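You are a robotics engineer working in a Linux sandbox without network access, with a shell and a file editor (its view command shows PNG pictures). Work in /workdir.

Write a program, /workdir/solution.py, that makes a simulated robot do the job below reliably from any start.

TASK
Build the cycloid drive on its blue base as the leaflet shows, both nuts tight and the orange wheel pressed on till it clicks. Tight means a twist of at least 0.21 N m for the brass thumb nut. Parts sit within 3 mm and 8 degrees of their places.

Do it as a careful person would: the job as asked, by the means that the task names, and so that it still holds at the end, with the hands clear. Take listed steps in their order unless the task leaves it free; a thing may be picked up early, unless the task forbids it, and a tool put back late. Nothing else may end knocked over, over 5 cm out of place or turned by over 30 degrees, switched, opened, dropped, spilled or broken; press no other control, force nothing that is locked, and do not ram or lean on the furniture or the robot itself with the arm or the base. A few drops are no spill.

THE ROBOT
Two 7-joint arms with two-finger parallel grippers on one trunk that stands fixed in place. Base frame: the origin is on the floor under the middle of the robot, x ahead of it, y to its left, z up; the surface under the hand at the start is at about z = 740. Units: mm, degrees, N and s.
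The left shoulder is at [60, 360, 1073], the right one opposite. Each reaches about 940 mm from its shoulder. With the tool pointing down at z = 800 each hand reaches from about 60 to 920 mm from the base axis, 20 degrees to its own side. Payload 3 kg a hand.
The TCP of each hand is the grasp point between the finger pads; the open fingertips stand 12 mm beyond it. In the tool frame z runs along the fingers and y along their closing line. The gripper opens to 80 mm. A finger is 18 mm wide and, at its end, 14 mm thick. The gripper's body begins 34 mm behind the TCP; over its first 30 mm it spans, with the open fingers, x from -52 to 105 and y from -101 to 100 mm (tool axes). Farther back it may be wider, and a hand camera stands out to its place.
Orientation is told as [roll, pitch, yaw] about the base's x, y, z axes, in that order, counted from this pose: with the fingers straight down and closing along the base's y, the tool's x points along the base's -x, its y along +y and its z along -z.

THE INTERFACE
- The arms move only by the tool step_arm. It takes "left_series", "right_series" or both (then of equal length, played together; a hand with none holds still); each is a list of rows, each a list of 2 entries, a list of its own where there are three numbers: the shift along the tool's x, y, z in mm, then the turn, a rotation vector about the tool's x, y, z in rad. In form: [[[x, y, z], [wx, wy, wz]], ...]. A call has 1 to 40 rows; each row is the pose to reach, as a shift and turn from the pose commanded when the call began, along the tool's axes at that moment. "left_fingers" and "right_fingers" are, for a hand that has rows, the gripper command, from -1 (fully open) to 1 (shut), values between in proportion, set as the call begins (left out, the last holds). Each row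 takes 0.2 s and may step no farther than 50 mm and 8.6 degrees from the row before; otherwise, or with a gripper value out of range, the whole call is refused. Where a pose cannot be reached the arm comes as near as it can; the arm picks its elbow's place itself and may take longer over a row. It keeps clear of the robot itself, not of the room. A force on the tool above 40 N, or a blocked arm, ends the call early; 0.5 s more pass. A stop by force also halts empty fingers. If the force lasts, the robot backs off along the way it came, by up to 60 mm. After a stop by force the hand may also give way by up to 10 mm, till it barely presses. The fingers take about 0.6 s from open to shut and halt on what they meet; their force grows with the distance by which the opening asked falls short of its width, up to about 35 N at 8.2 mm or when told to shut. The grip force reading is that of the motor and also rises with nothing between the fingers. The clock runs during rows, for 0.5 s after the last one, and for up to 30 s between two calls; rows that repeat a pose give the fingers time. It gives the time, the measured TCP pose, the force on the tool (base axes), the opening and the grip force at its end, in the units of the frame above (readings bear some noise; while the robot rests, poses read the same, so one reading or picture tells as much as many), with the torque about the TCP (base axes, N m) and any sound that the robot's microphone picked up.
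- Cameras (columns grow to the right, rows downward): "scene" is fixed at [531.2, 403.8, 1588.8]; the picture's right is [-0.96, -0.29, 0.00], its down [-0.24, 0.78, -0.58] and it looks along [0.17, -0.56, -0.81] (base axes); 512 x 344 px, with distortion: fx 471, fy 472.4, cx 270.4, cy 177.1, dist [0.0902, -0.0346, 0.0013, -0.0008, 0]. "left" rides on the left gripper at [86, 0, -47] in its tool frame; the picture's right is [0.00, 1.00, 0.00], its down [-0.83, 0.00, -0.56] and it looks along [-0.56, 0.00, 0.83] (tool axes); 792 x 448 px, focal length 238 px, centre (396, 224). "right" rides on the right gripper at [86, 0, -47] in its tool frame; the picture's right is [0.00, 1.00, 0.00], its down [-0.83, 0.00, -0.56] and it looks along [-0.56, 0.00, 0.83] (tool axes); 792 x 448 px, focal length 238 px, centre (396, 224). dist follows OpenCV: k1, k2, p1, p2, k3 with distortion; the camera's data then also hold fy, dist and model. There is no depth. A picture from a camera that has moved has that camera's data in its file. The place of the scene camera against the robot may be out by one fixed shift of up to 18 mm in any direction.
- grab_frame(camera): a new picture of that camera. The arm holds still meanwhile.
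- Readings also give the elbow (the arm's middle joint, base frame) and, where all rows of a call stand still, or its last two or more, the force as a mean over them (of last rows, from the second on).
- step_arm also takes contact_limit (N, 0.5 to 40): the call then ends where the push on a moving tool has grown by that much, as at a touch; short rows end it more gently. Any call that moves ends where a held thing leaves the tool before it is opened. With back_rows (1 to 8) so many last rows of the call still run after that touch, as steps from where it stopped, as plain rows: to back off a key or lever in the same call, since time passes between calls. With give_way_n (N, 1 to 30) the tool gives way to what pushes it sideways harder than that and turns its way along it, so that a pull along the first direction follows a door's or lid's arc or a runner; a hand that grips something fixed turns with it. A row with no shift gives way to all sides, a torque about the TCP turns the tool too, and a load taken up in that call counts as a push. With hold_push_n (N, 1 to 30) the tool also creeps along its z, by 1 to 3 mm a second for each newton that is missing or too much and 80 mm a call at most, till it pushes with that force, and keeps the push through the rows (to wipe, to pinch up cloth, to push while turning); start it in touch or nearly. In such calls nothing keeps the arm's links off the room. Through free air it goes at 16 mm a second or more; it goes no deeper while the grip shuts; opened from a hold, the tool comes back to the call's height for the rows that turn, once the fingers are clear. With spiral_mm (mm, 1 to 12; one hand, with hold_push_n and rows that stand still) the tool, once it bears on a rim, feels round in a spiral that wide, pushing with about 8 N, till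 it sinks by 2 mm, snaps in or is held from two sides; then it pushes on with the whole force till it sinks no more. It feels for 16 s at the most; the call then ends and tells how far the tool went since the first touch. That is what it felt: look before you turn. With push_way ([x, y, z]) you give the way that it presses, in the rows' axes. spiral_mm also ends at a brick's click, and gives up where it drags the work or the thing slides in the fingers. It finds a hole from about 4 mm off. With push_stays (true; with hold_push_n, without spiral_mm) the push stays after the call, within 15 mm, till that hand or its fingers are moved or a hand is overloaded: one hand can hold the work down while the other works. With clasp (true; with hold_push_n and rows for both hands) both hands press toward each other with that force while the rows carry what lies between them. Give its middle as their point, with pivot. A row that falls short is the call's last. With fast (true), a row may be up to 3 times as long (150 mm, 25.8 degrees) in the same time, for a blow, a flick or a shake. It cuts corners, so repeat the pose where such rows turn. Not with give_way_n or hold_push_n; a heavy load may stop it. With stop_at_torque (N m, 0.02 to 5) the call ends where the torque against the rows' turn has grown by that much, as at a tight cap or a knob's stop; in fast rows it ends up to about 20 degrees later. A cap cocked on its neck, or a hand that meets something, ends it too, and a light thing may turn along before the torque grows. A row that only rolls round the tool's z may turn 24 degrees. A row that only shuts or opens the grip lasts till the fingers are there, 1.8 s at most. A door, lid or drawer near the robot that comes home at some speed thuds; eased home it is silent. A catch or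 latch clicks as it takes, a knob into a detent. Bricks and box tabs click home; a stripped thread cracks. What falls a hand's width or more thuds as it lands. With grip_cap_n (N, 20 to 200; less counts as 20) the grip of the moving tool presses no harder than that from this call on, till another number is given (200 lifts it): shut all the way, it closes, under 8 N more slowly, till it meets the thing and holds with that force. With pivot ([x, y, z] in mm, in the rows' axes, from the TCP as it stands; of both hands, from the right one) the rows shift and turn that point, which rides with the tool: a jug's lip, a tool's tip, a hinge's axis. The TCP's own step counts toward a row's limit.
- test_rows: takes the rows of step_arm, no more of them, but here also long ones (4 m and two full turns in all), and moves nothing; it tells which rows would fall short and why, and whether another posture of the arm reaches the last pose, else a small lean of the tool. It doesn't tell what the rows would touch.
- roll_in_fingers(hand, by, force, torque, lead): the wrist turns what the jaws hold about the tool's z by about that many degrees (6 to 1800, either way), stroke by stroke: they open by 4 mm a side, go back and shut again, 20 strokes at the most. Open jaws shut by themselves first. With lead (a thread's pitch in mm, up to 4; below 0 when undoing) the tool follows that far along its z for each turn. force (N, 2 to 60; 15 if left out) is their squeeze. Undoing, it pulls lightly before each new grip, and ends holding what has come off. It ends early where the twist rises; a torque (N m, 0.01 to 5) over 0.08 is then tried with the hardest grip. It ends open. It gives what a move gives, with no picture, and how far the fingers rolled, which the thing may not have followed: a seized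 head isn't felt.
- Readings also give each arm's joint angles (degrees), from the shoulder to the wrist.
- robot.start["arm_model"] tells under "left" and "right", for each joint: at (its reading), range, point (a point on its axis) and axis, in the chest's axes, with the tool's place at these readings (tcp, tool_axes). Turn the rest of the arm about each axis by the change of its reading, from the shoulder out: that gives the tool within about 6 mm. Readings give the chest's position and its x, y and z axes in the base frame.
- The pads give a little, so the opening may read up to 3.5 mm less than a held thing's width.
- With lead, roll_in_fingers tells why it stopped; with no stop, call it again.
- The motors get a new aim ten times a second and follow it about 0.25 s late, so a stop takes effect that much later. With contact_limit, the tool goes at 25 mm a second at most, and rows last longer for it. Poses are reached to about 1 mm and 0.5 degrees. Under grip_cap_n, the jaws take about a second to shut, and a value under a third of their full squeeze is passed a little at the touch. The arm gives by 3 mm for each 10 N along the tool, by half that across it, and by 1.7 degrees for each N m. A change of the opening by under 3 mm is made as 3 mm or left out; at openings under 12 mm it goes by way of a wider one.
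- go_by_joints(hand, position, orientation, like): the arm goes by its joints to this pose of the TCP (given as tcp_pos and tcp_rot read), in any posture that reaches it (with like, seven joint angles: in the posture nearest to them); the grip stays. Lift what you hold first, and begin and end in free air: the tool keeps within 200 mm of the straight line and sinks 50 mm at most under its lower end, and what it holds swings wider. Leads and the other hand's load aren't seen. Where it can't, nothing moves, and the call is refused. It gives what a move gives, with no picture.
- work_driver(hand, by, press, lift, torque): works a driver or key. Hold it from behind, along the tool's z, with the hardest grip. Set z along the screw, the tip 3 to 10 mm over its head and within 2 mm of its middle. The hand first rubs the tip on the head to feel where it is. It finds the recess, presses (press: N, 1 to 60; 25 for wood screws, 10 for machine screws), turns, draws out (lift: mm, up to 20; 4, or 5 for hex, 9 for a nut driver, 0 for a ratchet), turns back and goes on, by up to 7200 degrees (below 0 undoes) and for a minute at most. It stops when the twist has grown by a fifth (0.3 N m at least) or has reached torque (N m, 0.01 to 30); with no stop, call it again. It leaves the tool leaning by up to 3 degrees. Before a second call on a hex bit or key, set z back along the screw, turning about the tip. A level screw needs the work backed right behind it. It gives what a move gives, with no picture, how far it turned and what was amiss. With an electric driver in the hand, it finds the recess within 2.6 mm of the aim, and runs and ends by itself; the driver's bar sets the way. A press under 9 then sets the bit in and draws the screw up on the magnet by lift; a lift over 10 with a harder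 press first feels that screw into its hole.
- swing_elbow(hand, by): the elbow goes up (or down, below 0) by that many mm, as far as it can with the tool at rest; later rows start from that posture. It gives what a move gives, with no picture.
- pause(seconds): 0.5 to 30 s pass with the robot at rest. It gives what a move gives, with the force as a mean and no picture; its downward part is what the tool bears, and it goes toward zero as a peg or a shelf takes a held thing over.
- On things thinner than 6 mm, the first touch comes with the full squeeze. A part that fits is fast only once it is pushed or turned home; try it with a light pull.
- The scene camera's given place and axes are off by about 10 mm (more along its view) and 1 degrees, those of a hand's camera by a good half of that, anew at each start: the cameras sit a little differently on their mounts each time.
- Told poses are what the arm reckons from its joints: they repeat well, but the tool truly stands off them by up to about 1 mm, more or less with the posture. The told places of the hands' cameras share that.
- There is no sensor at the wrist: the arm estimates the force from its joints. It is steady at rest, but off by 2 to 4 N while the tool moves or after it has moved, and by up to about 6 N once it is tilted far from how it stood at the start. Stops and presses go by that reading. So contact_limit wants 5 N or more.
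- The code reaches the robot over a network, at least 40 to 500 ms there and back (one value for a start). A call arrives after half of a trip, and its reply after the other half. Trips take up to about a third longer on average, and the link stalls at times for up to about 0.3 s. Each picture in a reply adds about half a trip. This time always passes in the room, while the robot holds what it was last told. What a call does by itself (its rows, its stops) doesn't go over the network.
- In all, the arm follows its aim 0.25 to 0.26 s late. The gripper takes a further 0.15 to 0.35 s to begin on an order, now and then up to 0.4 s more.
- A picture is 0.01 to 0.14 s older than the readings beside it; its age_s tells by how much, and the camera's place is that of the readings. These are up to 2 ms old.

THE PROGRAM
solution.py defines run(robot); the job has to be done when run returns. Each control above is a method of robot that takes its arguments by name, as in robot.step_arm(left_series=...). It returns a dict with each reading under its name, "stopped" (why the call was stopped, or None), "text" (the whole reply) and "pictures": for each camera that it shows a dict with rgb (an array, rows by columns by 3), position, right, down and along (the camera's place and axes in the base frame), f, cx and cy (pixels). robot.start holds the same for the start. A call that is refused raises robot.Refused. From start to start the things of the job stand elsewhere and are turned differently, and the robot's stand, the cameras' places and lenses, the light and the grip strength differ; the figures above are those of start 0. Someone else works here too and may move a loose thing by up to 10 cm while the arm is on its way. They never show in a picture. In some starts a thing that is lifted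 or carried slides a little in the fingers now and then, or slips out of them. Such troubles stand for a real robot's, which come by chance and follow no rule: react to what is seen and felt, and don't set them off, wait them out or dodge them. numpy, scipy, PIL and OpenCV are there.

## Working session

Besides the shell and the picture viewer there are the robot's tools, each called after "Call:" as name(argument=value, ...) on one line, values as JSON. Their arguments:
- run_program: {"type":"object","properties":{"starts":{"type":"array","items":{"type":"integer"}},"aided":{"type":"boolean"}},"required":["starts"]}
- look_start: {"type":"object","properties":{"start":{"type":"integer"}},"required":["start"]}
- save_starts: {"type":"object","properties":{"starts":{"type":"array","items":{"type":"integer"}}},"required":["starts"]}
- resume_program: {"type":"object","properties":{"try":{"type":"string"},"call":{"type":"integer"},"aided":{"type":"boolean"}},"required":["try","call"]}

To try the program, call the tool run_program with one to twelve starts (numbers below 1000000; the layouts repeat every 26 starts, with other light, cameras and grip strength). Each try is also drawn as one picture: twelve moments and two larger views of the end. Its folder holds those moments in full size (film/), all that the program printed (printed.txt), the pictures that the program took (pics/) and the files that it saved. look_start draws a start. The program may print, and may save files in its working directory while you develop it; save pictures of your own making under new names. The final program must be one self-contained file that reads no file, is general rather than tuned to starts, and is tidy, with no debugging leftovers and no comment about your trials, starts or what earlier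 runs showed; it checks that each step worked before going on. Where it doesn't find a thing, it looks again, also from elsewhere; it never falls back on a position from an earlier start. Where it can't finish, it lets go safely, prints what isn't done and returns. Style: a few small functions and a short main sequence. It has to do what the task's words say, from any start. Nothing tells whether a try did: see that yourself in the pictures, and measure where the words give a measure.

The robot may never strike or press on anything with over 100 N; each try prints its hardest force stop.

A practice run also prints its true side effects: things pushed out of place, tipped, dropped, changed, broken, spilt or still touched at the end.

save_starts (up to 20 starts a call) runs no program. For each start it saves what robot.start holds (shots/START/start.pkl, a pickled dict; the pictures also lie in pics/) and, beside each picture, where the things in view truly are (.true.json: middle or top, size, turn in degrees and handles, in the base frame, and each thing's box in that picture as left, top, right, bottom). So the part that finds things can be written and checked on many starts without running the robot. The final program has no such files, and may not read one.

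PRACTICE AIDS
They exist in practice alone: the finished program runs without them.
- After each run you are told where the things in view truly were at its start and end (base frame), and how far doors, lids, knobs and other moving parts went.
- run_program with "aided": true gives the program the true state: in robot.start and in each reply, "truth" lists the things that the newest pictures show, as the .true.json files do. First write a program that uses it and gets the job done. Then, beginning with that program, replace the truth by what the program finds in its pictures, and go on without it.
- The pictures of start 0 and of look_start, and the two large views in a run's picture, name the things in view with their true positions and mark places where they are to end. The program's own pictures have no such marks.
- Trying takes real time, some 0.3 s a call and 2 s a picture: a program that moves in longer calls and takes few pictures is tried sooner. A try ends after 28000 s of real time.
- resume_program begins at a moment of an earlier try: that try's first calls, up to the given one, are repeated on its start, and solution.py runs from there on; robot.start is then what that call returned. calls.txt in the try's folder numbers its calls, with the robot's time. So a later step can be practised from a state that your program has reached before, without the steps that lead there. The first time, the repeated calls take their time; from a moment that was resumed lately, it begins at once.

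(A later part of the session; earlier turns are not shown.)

Call:
run_program(starts=[52,53,54,56,60,62,67,69,70,71,75,76], aided=true)

```text
start 52: the program ran to its end; ended at 857 s after 493 calls; force stops 0; side effects: none; picture: runs/024_start52/film.png
truly, at the start (base frame, mm): ring roller middle [845.0, 115.0, 755.0], turned -90.0 degrees; ring roller middle [845.0, 63.0, 755.0], turned -90.0 degrees; ring roller middle [845.0, 11.0, 755.0], turned -90.0 degrees; ring roller middle [793.0, 115.0, 755.0], turned -90.0 degrees; ring roller middle [793.0, 63.0, 755.0], turned -90.0 degrees; ring roller middle [793.0, 11.0, 755.0], turned -90.0 degrees; bridge spacer middle [735.0, 115.0, 759.0], turned -90.0 degrees; bridge spacer middle [735.0, 63.0, 759.0], turned -90.0 degrees; eccentric cam middle [735.0, 11.0, 755.0], turned -90.0 degrees; cam bearing middle [635.0, 110.0, 754.0], turned 180.0 degrees; lobed disc middle [841.0, -285.0, 755.0], turned -63.0 degrees; output hub middle [734.0, -258.0, 771.0], turned 2.0 degrees; bearing bridge middle [640.0, -125.0, 760.0], turned -90.0 degrees; top bearing middle [600.0, -241.0, 751.0], turned 93.0 degrees; brass thumb nut middle [630.0, 50.0, 753.0], turned 180.0 degrees; brass thumb nut middle [670.0, 0.0, 753.0], turned 180.0 degrees
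truly, at the end (base frame, mm): ring roller middle [745.0, -119.0, 805.0], turned 6.0 degrees; ring roller middle [766.0, -160.0, 805.0], turned -168.0 degrees; ring roller middle [812.0, -162.0, 805.0], turned -171.0 degrees; ring roller middle [770.0, -80.0, 805.0], turned -91.0 degrees; ring roller middle [816.0, -83.0, 805.0], turned 129.0 degrees; ring roller middle [837.0, -123.0, 805.0], turned -139.0 degrees; bridge spacer middle [788.0, -191.0, 809.0], turned -69.0 degrees; bridge spacer middle [795.0, -51.0, 809.0], turned -34.0 degrees; lobed disc middle [794.0, -119.0, 805.0], turned -163.0 degrees; output hub middle [792.0, -121.0, 823.0], turned -20.0 degrees; bearing bridge middle [792.0, -121.0, 825.0], turned -93.0 degrees; top bearing middle [792.0, -121.0, 829.0], turned 91.0 degrees; brass thumb nut middle [787.0, -191.0, 837.0], turned -88.0 degrees; brass thumb nut middle [795.0, -51.0, 837.0], turned -110.0 degrees; output wheel middle [792.0, -121.0, 844.0], turned 1.0 degrees; yellow wiping cloth middle [637.0, -527.0, 758.0], its own corners [[713.0, -475.0, 745.0], [578.0, -469.0, 745.0], [574.0, -582.0, 745.0], [696.0, -586.0, 745.0]], 30% lying open
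The nut bore a twist of 0.41 N m.
The nut bore a twist of 0.44 N m.
The drive is built.

start 53: the program ran to its end; ended at 1054 s after 561 calls; force stops 0; side effects: none; picture: runs/024_start53/film.png
truly, at the start (base frame, mm): ring roller middle [845.0, 165.0, 755.0], turned -90.0 degrees; ring roller middle [845.0, 113.0, 755.0], turned -90.0 degrees; ring roller middle [845.0, 61.0, 755.0], turned -90.0 degrees; ring roller middle [793.0, 165.0, 755.0], turned -90.0 degrees; ring roller middle [793.0, 113.0, 755.0], turned -90.0 degrees; ring roller middle [793.0, 61.0, 755.0], turned -90.0 degrees; bridge spacer middle [735.0, 165.0, 759.0], turned -90.0 degrees; bridge spacer middle [735.0, 113.0, 759.0], turned -90.0 degrees; eccentric cam middle [735.0, 61.0, 755.0], turned -90.0 degrees; cam bearing middle [635.0, 160.0, 754.0], turned 180.0 degrees; lobed disc middle [841.0, -237.0, 755.0], turned -30.0 degrees; output hub middle [717.0, -275.0, 771.0], turned -90.0 degrees; bearing bridge middle [640.0, -75.0, 760.0], turned -90.0 degrees; top bearing middle [694.0, -187.0, 751.0], turned 109.0 degrees; brass thumb nut middle [630.0, 100.0, 753.0], turned 180.0 degrees; brass thumb nut middle [670.0, 50.0, 753.0], turned 180.0 degrees
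truly, at the end (base frame, mm): ring roller middle [747.0, -74.0, 805.0], turned 24.0 degrees; ring roller middle [769.0, -115.0, 805.0], turned 38.0 degrees; ring roller middle [814.0, -116.0, 805.0], turned -37.0 degrees; ring roller middle [772.0, -35.0, 805.0], turned -83.0 degrees; ring roller middle [818.0, -37.0, 805.0], turned -19.0 degrees; ring roller middle [839.0, -77.0, 805.0], turned 47.0 degrees; bridge spacer middle [791.0, -146.0, 809.0], turned -80.0 degrees; bridge spacer middle [796.0, -6.0, 809.0], turned -56.0 degrees; lobed disc middle [798.0, -75.0, 805.0], turned 125.0 degrees; output hub middle [794.0, -76.0, 823.0], turned -92.0 degrees; bearing bridge middle [794.0, -76.0, 825.0], turned -92.0 degrees; top bearing middle [794.0, -76.0, 829.0], turned 117.0 degrees; brass thumb nut middle [796.0, -6.0, 837.0], turned -150.0 degrees; brass thumb nut middle [790.0, -146.0, 837.0], turned -85.0 degrees; output wheel middle [794.0, -76.0, 844.0], turned -24.0 degrees; yellow wiping cloth middle [637.0, -477.0, 758.0], its own corners [[713.0, -425.0, 745.0], [578.0, -419.0, 745.0], [574.0, -532.0, 745.0], [696.0, -536.0, 745.0]], 30% lying open
The nut bore a twist of 0.45 N m.
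The nut bore a twist of 0.37 N m.
The drive is built.

start 54: the program ran to its end; ended at 743 s after 478 calls; force stops 0; side effects: none; picture: runs/024_start54/film.png
truly, at the start (base frame, mm): ring roller middle [845.0, 65.0, 755.0], turned -90.0 degrees; ring roller middle [845.0, 13.0, 755.0], turned -90.0 degrees; ring roller middle [845.0, -39.0, 755.0], turned -90.0 degrees; ring roller middle [793.0, 65.0, 755.0], turned -90.0 degrees; ring roller middle [793.0, 13.0, 755.0], turned -90.0 degrees; ring roller middle [793.0, -39.0, 755.0], turned -90.0 degrees; bridge spacer middle [735.0, 65.0, 759.0], turned -90.0 degrees; bridge spacer middle [735.0, 13.0, 759.0], turned -90.0 degrees; eccentric cam middle [735.0, -39.0, 755.0], turned -90.0 degrees; cam bearing middle [635.0, 60.0, 754.0], turned 180.0 degrees; lobed disc middle [830.0, -338.0, 755.0], turned -167.0 degrees; output hub middle [717.0, -375.0, 771.0], turned -90.0 degrees; bearing bridge middle [640.0, -175.0, 760.0], turned -90.0 degrees; top bearing middle [664.0, -289.0, 751.0], turned -155.0 degrees; brass thumb nut middle [630.0, 0.0, 753.0], turned 180.0 degrees; brass thumb nut middle [670.0, -50.0, 753.0], turned 180.0 degrees
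truly, at the end (base frame, mm): ring roller middle [744.0, -174.0, 805.0], turned -65.0 degrees; ring roller middle [767.0, -214.0, 805.0], turned -42.0 degrees; ring roller middle [812.0, -214.0, 805.0], turned -30.0 degrees; ring roller middle [767.0, -134.0, 805.0], turned 69.0 degrees; ring roller middle [813.0, -135.0, 805.0], turned 6.0 degrees; ring roller middle [836.0, -175.0, 805.0], turned -135.0 degrees; bridge spacer middle [790.0, -245.0, 809.0], turned -147.0 degrees; bridge spacer middle [790.0, -104.0, 809.0], turned -98.0 degrees; lobed disc middle [795.0, -173.0, 805.0], turned 126.0 degrees; output hub middle [790.0, -174.0, 823.0], turned -162.0 degrees; bearing bridge middle [790.0, -174.0, 825.0], turned -90.0 degrees; top bearing middle [790.0, -174.0, 829.0], turned -95.0 degrees; brass thumb nut middle [789.0, -244.0, 837.0], turned -80.0 degrees; brass thumb nut middle [790.0, -104.0, 837.0], turned -102.0 degrees; output wheel middle [790.0, -174.0, 844.0], turned 64.0 degrees; yellow wiping cloth middle [637.0, -577.0, 758.0], its own corners [[712.0, -525.0, 745.0], [578.0, -519.0, 745.0], [574.0, -632.0, 745.0], [696.0, -636.0, 745.0]], 30% lying open
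Trying again: the fingers did not shut on the roller.
The nut bore a twist of 0.35 N m.
The nut bore a twist of 0.36 N m.
The drive is built.

start 56: the program ran to its end; ended at 871 s after 456 calls; force stops 0; side effects: none; picture: runs/024_start56/film.png
truly, at the start (base frame, mm): ring roller middle [845.0, 65.0, 755.0], turned -90.0 degrees; ring roller middle [845.0, 13.0, 755.0], turned -90.0 degrees; ring roller middle [845.0, -39.0, 755.0], turned -90.0 degrees; ring roller middle [793.0, 65.0, 755.0], turned -90.0 degrees; ring roller middle [793.0, 13.0, 755.0], turned -90.0 degrees; ring roller middle [793.0, -39.0, 755.0], turned -90.0 degrees; bridge spacer middle [735.0, 65.0, 759.0], turned -90.0 degrees; bridge spacer middle [735.0, 13.0, 759.0], turned -90.0 degrees; eccentric cam middle [735.0, -39.0, 755.0], turned -90.0 degrees; cam bearing middle [635.0, 60.0, 754.0], turned 180.0 degrees; lobed disc middle [835.0, -324.0, 755.0], turned 11.0 degrees; output hub middle [805.0, -424.0, 771.0], turned -23.0 degrees; bearing bridge middle [640.0, -175.0, 760.0], turned -90.0 degrees; top bearing middle [717.0, -290.0, 751.0], turned -98.0 degrees; brass thumb nut middle [630.0, 0.0, 753.0], turned 180.0 degrees; brass thumb nut middle [670.0, -50.0, 753.0], turned 180.0 degrees
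truly, at the end (base frame, mm): ring roller middle [744.0, -173.0, 805.0], turned -63.0 degrees; ring roller middle [766.0, -213.0, 805.0], turned -38.0 degrees; ring roller middle [811.0, -214.0, 805.0], turned -178.0 degrees; ring roller middle [768.0, -133.0, 805.0], turned -172.0 degrees; bridge spacer middle [788.0, -244.0, 809.0], turned -147.0 degrees; bridge spacer middle [791.0, -104.0, 809.0], turned -100.0 degrees; lobed disc middle [792.0, -176.0, 805.0], turned -20.0 degrees; output hub middle [790.0, -173.0, 823.0], turned -19.0 degrees; bearing bridge middle [790.0, -173.0, 825.0], turned -92.0 degrees; top bearing middle [790.0, -173.0, 829.0], turned -105.0 degrees; brass thumb nut middle [787.0, -244.0, 837.0], turned -78.0 degrees; brass thumb nut middle [791.0, -104.0, 837.0], turned -97.0 degrees; output wheel middle [790.0, -173.0, 844.0], turned -163.0 degrees; yellow wiping cloth middle [637.0, -577.0, 758.0], its own corners [[712.0, -525.0, 745.0], [578.0, -519.0, 745.0], [574.0, -632.0, 745.0], [696.0, -636.0, 745.0]], 30% lying open; blue t-shirt middle [722.0, 279.0, 756.0], its own corners (two of the hem, then the upper outer ends) [[564.0, 375.0, 763.0], [870.0, 415.0, 765.0], [878.0, 243.0, 768.0], [564.0, 232.0, 781.0]], the middle of its top edge [717.0, 147.0, 766.0], 45% lying open; shirt basket middle [720.0, 280.0, 765.0], turned -90.0 degrees
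The nut bore a twist of 0.40 N m.
The nut bore a twist of 0.46 N m.
The drive is built.

start 60: the program ran to its end; ended at 678 s after 419 calls; force stops 0; side effects: none; picture: runs/024_start60/film.png
truly, at the start (base frame, mm): ring roller middle [845.0, -35.0, 755.0], turned -90.0 degrees; ring roller middle [845.0, -87.0, 755.0], turned -90.0 degrees; ring roller middle [845.0, -139.0, 755.0], turned -90.0 degrees; ring roller middle [793.0, -35.0, 755.0], turned -90.0 degrees; ring roller middle [793.0, -87.0, 755.0], turned -90.0 degrees; ring roller middle [793.0, -139.0, 755.0], turned -90.0 degrees; bridge spacer middle [735.0, -35.0, 759.0], turned -90.0 degrees; bridge spacer middle [735.0, -87.0, 759.0], turned -90.0 degrees; eccentric cam middle [735.0, -139.0, 755.0], turned -90.0 degrees; cam bearing middle [635.0, -40.0, 754.0], turned 180.0 degrees; lobed disc middle [850.0, -462.0, 755.0], turned 130.0 degrees; output hub middle [717.0, -475.0, 771.0], turned -90.0 degrees; bearing bridge middle [640.0, -275.0, 760.0], turned -90.0 degrees; top bearing middle [717.0, -397.0, 751.0], turned -117.0 degrees; brass thumb nut middle [630.0, -100.0, 753.0], turned 180.0 degrees; brass thumb nut middle [670.0, -150.0, 753.0], turned 180.0 degrees
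truly, at the end (base frame, mm): ring roller middle [745.0, -273.0, 805.0], turned 166.0 degrees; ring roller middle [767.0, -313.0, 805.0], turned -34.0 degrees; ring roller middle [768.0, -234.0, 805.0], turned -30.0 degrees; ring roller middle [813.0, -313.0, 805.0], turned -77.0 degrees; ring roller middle [813.0, -234.0, 805.0], turned -38.0 degrees; ring roller middle [836.0, -274.0, 805.0], turned -127.0 degrees; bridge spacer middle [790.0, -344.0, 809.0], turned -94.0 degrees; bridge spacer middle [791.0, -204.0, 809.0], turned -90.0 degrees; eccentric cam middle [794.0, -274.0, 805.0], turned -89.0 degrees; cam bearing middle [794.0, -274.0, 804.0], turned -116.0 degrees; lobed disc middle [792.0, -274.0, 805.0], turned -91.0 degrees; output hub middle [791.0, -274.0, 823.0], turned -164.0 degrees; bearing bridge middle [790.0, -274.0, 825.0], turned -91.0 degrees; brass thumb nut middle [789.0, -344.0, 837.0], turned -83.0 degrees; brass thumb nut middle [791.0, -204.0, 837.0], turned -96.0 degrees; output wheel middle [791.0, -274.0, 844.0], turned -48.0 degrees
The nut bore a twist of 0.47 N m.
The nut bore a twist of 0.52 N m.
The drive is built.

start 62: the program ran to its end; ended at 763 s after 497 calls; force stops 0; side effects: none; picture: runs/024_start62/film.png
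truly, at the start (base frame, mm): ring roller middle [845.0, 115.0, 755.0], turned -90.0 degrees; ring roller middle [845.0, 63.0, 755.0], turned -90.0 degrees; ring roller middle [845.0, 11.0, 755.0], turned -90.0 degrees; ring roller middle [793.0, 115.0, 755.0], turned -90.0 degrees; ring roller middle [793.0, 63.0, 755.0], turned -90.0 degrees; ring roller middle [793.0, 11.0, 755.0], turned -90.0 degrees; bridge spacer middle [735.0, 115.0, 759.0], turned -90.0 degrees; bridge spacer middle [735.0, 63.0, 759.0], turned -90.0 degrees; eccentric cam middle [735.0, 11.0, 755.0], turned -90.0 degrees; cam bearing middle [635.0, 110.0, 754.0], turned 180.0 degrees; lobed disc middle [818.0, -326.0, 755.0], turned -75.0 degrees; output hub middle [717.0, -325.0, 771.0], turned -90.0 degrees; bearing bridge middle [640.0, -125.0, 760.0], turned -90.0 degrees; top bearing middle [698.0, -229.0, 751.0], turned -39.0 degrees; brass thumb nut middle [630.0, 50.0, 753.0], turned 180.0 degrees; brass thumb nut middle [670.0, 0.0, 753.0], turned 180.0 degrees
truly, at the end (base frame, mm): ring roller middle [744.0, -125.0, 805.0], turned 14.0 degrees; ring roller middle [766.0, -164.0, 805.0], turned -163.0 degrees; ring roller middle [812.0, -165.0, 805.0], turned -170.0 degrees; ring roller middle [767.0, -85.0, 805.0], turned -89.0 degrees; bridge spacer middle [788.0, -194.0, 809.0], turned -63.0 degrees; bridge spacer middle [791.0, -56.0, 809.0], turned 8.0 degrees; lobed disc middle [790.0, -125.0, 805.0], turned -90.0 degrees; output hub middle [790.0, -125.0, 823.0], turned -89.0 degrees; bearing bridge middle [790.0, -126.0, 825.0], turned -91.0 degrees; top bearing middle [790.0, -126.0, 829.0], turned -42.0 degrees; brass thumb nut middle [788.0, -195.0, 837.0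], turned -80.0 degrees; brass thumb nut middle [791.0, -55.0, 837.0], turned -99.0 degrees; output wheel middle [790.0, -125.0, 844.0], turned -90.0 degrees; yellow wiping cloth middle [637.0, -527.0, 758.0], its own corners [[713.0, -475.0, 745.0], [578.0, -469.0, 745.0], [574.0, -582.0, 745.0], [696.0, -586.0, 745.0]], 30% lying open; blue t-shirt middle [722.0, 329.0, 756.0], its own corners (two of the hem, then the upper outer ends) [[564.0, 425.0, 763.0], [870.0, 465.0, 765.0], [878.0, 293.0, 768.0], [564.0, 282.0, 781.0]], the middle of its top edge [717.0, 197.0, 766.0], 45% lying open; shirt basket middle [720.0, 330.0, 765.0], turned -90.0 degrees
The nut bore a twist of 0.42 N m.
The nut bore a twist of 0.42 N m.
The drive is built.

start 67: the program ran to its end; ended at 884 s after 559 calls; force stops 0; side effects: none; picture: runs/024_start67/film.png
truly, at the start (base frame, mm): ring roller middle [845.0, 165.0, 755.0], turned -90.0 degrees; ring roller middle [845.0, 113.0, 755.0], turned -90.0 degrees; ring roller middle [845.0, 61.0, 755.0], turned -90.0 degrees; ring roller middle [793.0, 165.0, 755.0], turned -90.0 degrees; ring roller middle [793.0, 113.0, 755.0], turned -90.0 degrees; ring roller middle [793.0, 61.0, 755.0], turned -90.0 degrees; bridge spacer middle [735.0, 165.0, 759.0], turned -90.0 degrees; bridge spacer middle [735.0, 113.0, 759.0], turned -90.0 degrees; eccentric cam middle [735.0, 61.0, 755.0], turned -90.0 degrees; cam bearing middle [635.0, 160.0, 754.0], turned 180.0 degrees; lobed disc middle [817.0, -243.0, 755.0], turned 60.0 degrees; output hub middle [706.0, -257.0, 771.0], turned 97.0 degrees; bearing bridge middle [640.0, -75.0, 760.0], turned -90.0 degrees; top bearing middle [668.0, -331.0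, 751.0], turned 62.0 degrees; brass thumb nut middle [630.0, 100.0, 753.0], turned 180.0 degrees; brass thumb nut middle [670.0, 50.0, 753.0], turned 180.0 degrees
truly, at the end (base frame, mm): ring roller middle [747.0, -76.0, 805.0], turned 98.0 degrees; ring roller middle [769.0, -116.0, 805.0], turned 41.0 degrees; ring roller middle [815.0, -117.0, 805.0], turned -37.0 degrees; ring roller middle [771.0, -36.0, 805.0], turned -89.0 degrees; ring roller middle [816.0, -37.0, 805.0], turned -43.0 degrees; ring roller middle [839.0, -77.0, 805.0], turned 50.0 degrees; bridge spacer middle [791.0, -147.0, 809.0], turned -121.0 degrees; bridge spacer middle [794.0, -7.0, 809.0], turned -97.0 degrees; lobed disc middle [798.0, -78.0, 805.0], turned 53.0 degrees; output hub middle [793.0, -77.0, 823.0], turned 126.0 degrees; bearing bridge middle [793.0, -77.0, 825.0], turned -91.0 degrees; top bearing middle [793.0, -77.0, 829.0], turned 142.0 degrees; brass thumb nut middle [791.0, -147.0, 837.0], turned -77.0 degrees; brass thumb nut middle [794.0, -7.0, 837.0], turned -149.0 degrees; output wheel middle [793.0, -77.0, 844.0], turned -79.0 degrees; yellow wiping cloth middle [637.0, -477.0, 758.0], its own corners [[713.0, -425.0, 745.0], [578.0, -419.0, 745.0], [574.0, -532.0, 745.0], [696.0, -536.0, 745.0]], 30% lying open
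The nut bore a twist of 0.31 N m.
The nut bore a twist of 0.32 N m.
The drive is built.

start 69: the program ran to its end; ended at 815 s after 482 calls; force stops 0; side effects: none; picture: runs/024_start69/film.png
truly, at the start (base frame, mm): ring roller middle [845.0, 65.0, 755.0], turned -90.0 degrees; ring roller middle [845.0, 13.0, 755.0], turned -90.0 degrees; ring roller middle [845.0, -39.0, 755.0], turned -90.0 degrees; ring roller middle [793.0, 65.0, 755.0], turned -90.0 degrees; ring roller middle [793.0, 13.0, 755.0], turned -90.0 degrees; ring roller middle [793.0, -39.0, 755.0], turned -90.0 degrees; bridge spacer middle [735.0, 65.0, 759.0], turned -90.0 degrees; bridge spacer middle [735.0, 13.0, 759.0], turned -90.0 degrees; eccentric cam middle [735.0, -39.0, 755.0], turned -90.0 degrees; cam bearing middle [635.0, 60.0, 754.0], turned 180.0 degrees; lobed disc middle [844.0, -406.0, 755.0], turned 38.0 degrees; output hub middle [718.0, -329.0, 771.0], turned -74.0 degrees; bearing bridge middle [640.0, -175.0, 760.0], turned -90.0 degrees; top bearing middle [798.0, -306.0, 751.0], turned -24.0 degrees; brass thumb nut middle [630.0, 0.0, 753.0], turned 180.0 degrees; brass thumb nut middle [670.0, -50.0, 753.0], turned 180.0 degrees
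truly, at the end (base frame, mm): ring roller middle [743.0, -171.0, 805.0], turned -63.0 degrees; ring roller middle [765.0, -212.0, 805.0], turned -34.0 degrees; ring roller middle [767.0, -132.0, 805.0], turned -172.0 degrees; ring roller middle [811.0, -212.0, 805.0], turned -98.0 degrees; ring roller middle [835.0, -173.0, 805.0], turned -129.0 degrees; bridge spacer middle [788.0, -243.0, 809.0], turned -91.0 degrees; bridge spacer middle [791.0, -102.0, 809.0], turned -31.0 degrees; lobed disc middle [795.0, -171.0, 805.0], turned 126.0 degrees; output hub middle [790.0, -172.0, 823.0], turned -89.0 degrees; bearing bridge middle [789.0, -172.0, 825.0], turned -91.0 degrees; top bearing middle [790.0, -172.0, 829.0], turned -87.0 degrees; brass thumb nut middle [787.0, -242.0, 837.0], turned -86.0 degrees; brass thumb nut middle [791.0, -102.0, 837.0], turned -101.0 degrees; output wheel middle [790.0, -172.0, 844.0], turned -170.0 degrees; yellow wiping cloth middle [637.0, -577.0, 758.0], its own corners [[712.0, -525.0, 745.0], [578.0, -519.0, 745.0], [574.0, -632.0, 745.0], [696.0, -636.0, 745.0]], 30% lying open; blue t-shirt middle [722.0, 279.0, 756.0], its own corners (two of the hem, then the upper outer ends) [[564.0, 375.0, 763.0], [870.0, 415.0, 765.0], [878.0, 243.0, 768.0], [564.0, 232.0, 781.0]], the middle of its top edge [717.0, 147.0, 766.0], 45% lying open
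The nut bore a twist of 0.38 N m.
The nut bore a twist of 0.40 N m.
The drive is built.

start 70: the program ran to its end; ended at 894 s after 490 calls; force stops 0; side effects: none; picture: runs/024_start70/film.png
truly, at the start (base frame, mm): ring roller middle [845.0, 115.0, 755.0], turned -90.0 degrees; ring roller middle [845.0, 63.0, 755.0], turned -90.0 degrees; ring roller middle [845.0, 11.0, 755.0], turned -90.0 degrees; ring roller middle [793.0, 115.0, 755.0], turned -90.0 degrees; ring roller middle [793.0, 63.0, 755.0], turned -90.0 degrees; ring roller middle [793.0, 11.0, 755.0], turned -90.0 degrees; bridge spacer middle [735.0, 115.0, 759.0], turned -90.0 degrees; bridge spacer middle [735.0, 63.0, 759.0], turned -90.0 degrees; eccentric cam middle [735.0, 11.0, 755.0], turned -90.0 degrees; cam bearing middle [635.0, 110.0, 754.0], turned 180.0 degrees; lobed disc middle [818.0, -326.0, 755.0], turned -75.0 degrees; output hub middle [717.0, -325.0, 771.0], turned -90.0 degrees; bearing bridge middle [640.0, -125.0, 760.0], turned -90.0 degrees; top bearing middle [696.0, -220.0, 751.0], turned -82.0 degrees; brass thumb nut middle [630.0, 50.0, 753.0], turned 180.0 degrees; brass thumb nut middle [670.0, 0.0, 753.0], turned 180.0 degrees
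truly, at the end (base frame, mm): ring roller middle [744.0, -124.0, 805.0], turned 11.0 degrees; ring roller middle [766.0, -164.0, 805.0], turned -171.0 degrees; ring roller middle [812.0, -165.0, 805.0], turned -55.0 degrees; ring roller middle [768.0, -84.0, 805.0], turned -87.0 degrees; ring roller middle [813.0, -85.0, 805.0], turned 127.0 degrees; ring roller middle [836.0, -126.0, 805.0], turned -140.0 degrees; bridge spacer middle [788.0, -195.0, 809.0], turned -64.0 degrees; bridge spacer middle [792.0, -55.0, 809.0], turned 4.0 degrees; lobed disc middle [791.0, -124.0, 805.0], turned -90.0 degrees; output hub middle [790.0, -125.0, 823.0], turned -89.0 degrees; bearing bridge middle [790.0, -125.0, 825.0], turned -91.0 degrees; top bearing middle [790.0, -125.0, 829.0], turned -81.0 degrees; brass thumb nut middle [788.0, -195.0, 837.0], turned -80.0 degrees; brass thumb nut middle [791.0, -55.0, 837.0], turned -104.0 degrees; output wheel middle [790.0, -125.0, 844.0], turned 178.0 degrees; yellow wiping cloth middle [637.0, -527.0, 758.0], its own corners [[713.0, -475.0, 745.0], [578.0, -469.0, 745.0], [574.0, -582.0, 745.0], [696.0, -586.0, 745.0]], 30% lying open
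Trying again: the fingers did not shut on the roller.
The nut bore a twist of 0.40 N m.
The nut bore a twist of 0.60 N m.
The drive is built.

start 71: the program ran to its end; ended at 718 s after 420 calls; force stops 0; side effects: none; picture: runs/024_start71/film.png
truly, at the start (base frame, mm): ring roller middle [845.0, -35.0, 755.0], turned -90.0 degrees; ring roller middle [845.0, -87.0, 755.0], turned -90.0 degrees; ring roller middle [845.0, -139.0, 755.0], turned -90.0 degrees; ring roller middle [793.0, -35.0, 755.0], turned -90.0 degrees; ring roller middle [793.0, -87.0, 755.0], turned -90.0 degrees; ring roller middle [793.0, -139.0, 755.0], turned -90.0 degrees; bridge spacer middle [735.0, -35.0, 759.0], turned -90.0 degrees; bridge spacer middle [735.0, -87.0, 759.0], turned -90.0 degrees; eccentric cam middle [735.0, -139.0, 755.0], turned -90.0 degrees; cam bearing middle [635.0, -40.0, 754.0], turned 180.0 degrees; lobed disc middle [818.0, -476.0, 755.0], turned -75.0 degrees; output hub middle [717.0, -475.0, 771.0], turned -90.0 degrees; bearing bridge middle [640.0, -275.0, 760.0], turned -90.0 degrees; top bearing middle [623.0, -396.0, 751.0], turned -171.0 degrees; brass thumb nut middle [630.0, -100.0, 753.0], turned 180.0 degrees; brass thumb nut middle [670.0, -150.0, 753.0], turned 180.0 degrees
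truly, at the end (base frame, mm): ring roller middle [745.0, -274.0, 805.0], turned -114.0 degrees; ring roller middle [768.0, -314.0, 805.0], turned -35.0 degrees; ring roller middle [769.0, -235.0, 805.0], turned -33.0 degrees; ring roller middle [813.0, -315.0, 805.0], turned -66.0 degrees; ring roller middle [814.0, -235.0, 805.0], turned -22.0 degrees; ring roller middle [837.0, -275.0, 805.0], turned -128.0 degrees; bridge spacer middle [791.0, -345.0, 809.0], turned -91.0 degrees; bridge spacer middle [792.0, -204.0, 809.0], turned -47.0 degrees; eccentric cam middle [794.0, -274.0, 805.0], turned -82.0 degrees; cam bearing middle [794.0, -274.0, 804.0], turned -116.0 degrees; lobed disc middle [792.0, -274.0, 805.0], turned -93.0 degrees; output hub middle [791.0, -275.0, 823.0], turned -21.0 degrees; bearing bridge middle [791.0, -275.0, 825.0], turned -91.0 degrees; top bearing middle [792.0, -275.0, 829.0], turned -179.0 degrees; brass thumb nut middle [790.0, -345.0, 837.0], turned -77.0 degrees; brass thumb nut middle [791.0, -205.0, 837.0], turned -94.0 degrees
The nut bore a twist of 0.43 N m.
The nut bore a twist of 0.35 N m.
The drive is built.

start 75: the program ran to its end; ended at 798 s after 483 calls; force stops 0; side effects: none; picture: runs/024_start75/film.png
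truly, at the start (base frame, mm): ring roller middle [845.0, 65.0, 755.0], turned -90.0 degrees; ring roller middle [845.0, 13.0, 755.0], turned -90.0 degrees; ring roller middle [845.0, -39.0, 755.0], turned -90.0 degrees; ring roller middle [793.0, 65.0, 755.0], turned -90.0 degrees; ring roller middle [793.0, 13.0, 755.0], turned -90.0 degrees; ring roller middle [793.0, -39.0, 755.0], turned -90.0 degrees; bridge spacer middle [735.0, 65.0, 759.0], turned -90.0 degrees; bridge spacer middle [735.0, 13.0, 759.0], turned -90.0 degrees; eccentric cam middle [735.0, -39.0, 755.0], turned -90.0 degrees; cam bearing middle [635.0, 60.0, 754.0], turned 180.0 degrees; lobed disc middle [818.0, -349.0, 755.0], turned 12.0 degrees; output hub middle [683.0, -316.0, 771.0], turned 99.0 degrees; bearing bridge middle [640.0, -175.0, 760.0], turned -90.0 degrees; top bearing middle [697.0, -205.0, 751.0], turned -98.0 degrees; brass thumb nut middle [630.0, 0.0, 753.0], turned 180.0 degrees; brass thumb nut middle [670.0, -50.0, 753.0], turned 180.0 degrees
truly, at the end (base frame, mm): ring roller middle [745.0, -176.0, 805.0], turned -63.0 degrees; ring roller middle [769.0, -215.0, 805.0], turned -39.0 degrees; ring roller middle [768.0, -135.0, 805.0], turned 103.0 degrees; bridge spacer middle [792.0, -245.0, 809.0], turned -146.0 degrees; bridge spacer middle [791.0, -106.0, 809.0], turned -98.0 degrees; lobed disc middle [794.0, -177.0, 805.0], turned -18.0 degrees; output hub middle [792.0, -175.0, 823.0], turned 126.0 degrees; bearing bridge middle [792.0, -175.0, 825.0], turned -89.0 degrees; top bearing middle [792.0, -175.0, 829.0], turned -94.0 degrees; brass thumb nut middle [790.0, -105.0, 837.0], turned -100.0 degrees; output wheel middle [792.0, -175.0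, 844.0], turned -90.0 degrees; yellow wiping cloth middle [637.0, -577.0, 758.0], its own corners [[712.0, -525.0, 745.0], [578.0, -519.0, 745.0], [574.0, -632.0, 745.0], [696.0, -636.0, 745.0]], 30% lying open; blue t-shirt middle [722.0, 279.0, 756.0], its own corners (two of the hem, then the upper outer ends) [[564.0, 375.0, 763.0], [870.0, 415.0, 765.0], [878.0, 243.0, 768.0], [564.0, 232.0, 781.0]], the middle of its top edge [717.0, 147.0, 766.0], 45% lying open; shirt basket middle [720.0, 280.0, 765.0], turned -90.0 degrees; green wiping cloth middle [780.0, -574.0, 760.0], its own corners [[831.0, -496.0, 745.0], [712.0, -497.0, 745.0], [710.0, -648.0, 750.0], [845.0, -634.0, 745.0]], 32% lying open; cloth tray middle [775.0, -570.0, 755.0], turned -90.0 degrees
The nut bore a twist of 0.43 N m.
The nut bore a twist of 0.39 N m.
The drive is built.

start 76: the program ran to its end; ended at 138 s after 70 calls; force stops 0; side effects: none; picture: runs/024_start76/film.png
truly, at the start (base frame, mm): ring roller middle [845.0, 65.0, 755.0], turned -90.0 degrees; ring roller middle [845.0, 13.0, 755.0], turned -90.0 degrees; ring roller middle [845.0, -39.0, 755.0], turned -90.0 degrees; ring roller middle [793.0, 65.0, 755.0], turned -90.0 degrees; ring roller middle [793.0, 13.0, 755.0], turned -90.0 degrees; ring roller middle [793.0, -39.0, 755.0], turned -90.0 degrees; bridge spacer middle [735.0, 65.0, 759.0], turned -90.0 degrees; bridge spacer middle [735.0, 13.0, 759.0], turned -90.0 degrees; eccentric cam middle [735.0, -39.0, 755.0], turned -90.0 degrees; cam bearing middle [635.0, 60.0, 754.0], turned 180.0 degrees; lobed disc middle [835.0, -413.0, 755.0], turned 18.0 degrees; output hub middle [698.0, -322.0, 771.0], turned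 -21.0 degrees; bearing bridge middle [640.0, -175.0, 760.0], turned -90.0 degrees; top bearing middle [696.0, -116.0, 751.0], turned 57.0 degrees; brass thumb nut middle [630.0, 0.0, 753.0], turned 180.0 degrees; brass thumb nut middle [670.0, -50.0, 753.0], turned 180.0 degrees
truly, at the end (base frame, mm): ring roller middle [845.0, 65.0, 755.0], turned -90.0 degrees; ring roller middle [845.0, 13.0, 755.0], turned -90.0 degrees; ring roller middle [845.0, -39.0, 755.0], turned -90.0 degrees; ring roller middle [793.0, 65.0, 755.0], turned -90.0 degrees; ring roller middle [793.0, 13.0, 755.0], turned -90.0 degrees; ring roller middle [793.0, -39.0, 755.0], turned -90.0 degrees; bridge spacer middle [735.0, 65.0, 759.0], turned -90.0 degrees; bridge spacer middle [735.0, 13.0, 759.0], turned -90.0 degrees; eccentric cam middle [793.0, -175.0, 805.0], turned -86.0 degrees; cam bearing middle [635.0, 60.0, 754.0], turned 180.0 degrees; lobed disc middle [835.0, -413.0, 755.0], turned 18.0 degrees; output hub middle [698.0, -322.0, 771.0], turned -21.0 degrees; bearing bridge middle [640.0, -175.0, 760.0], turned -90.0 degrees; top bearing middle [696.0, -116.0, 751.0], turned 57.0 degrees; brass thumb nut middle [630.0, 0.0, 753.0], turned 180.0 degrees; brass thumb nut middle [670.0, -50.0, 753.0], turned 180.0 degrees
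Trying again: the cam left the fingers.
Stopped: no cam is to be found where a hand can take it. Not done: bridge, lobed disc, hub, wheel, top bearing, cam, nut, cam bearing, roller, spacer.
```

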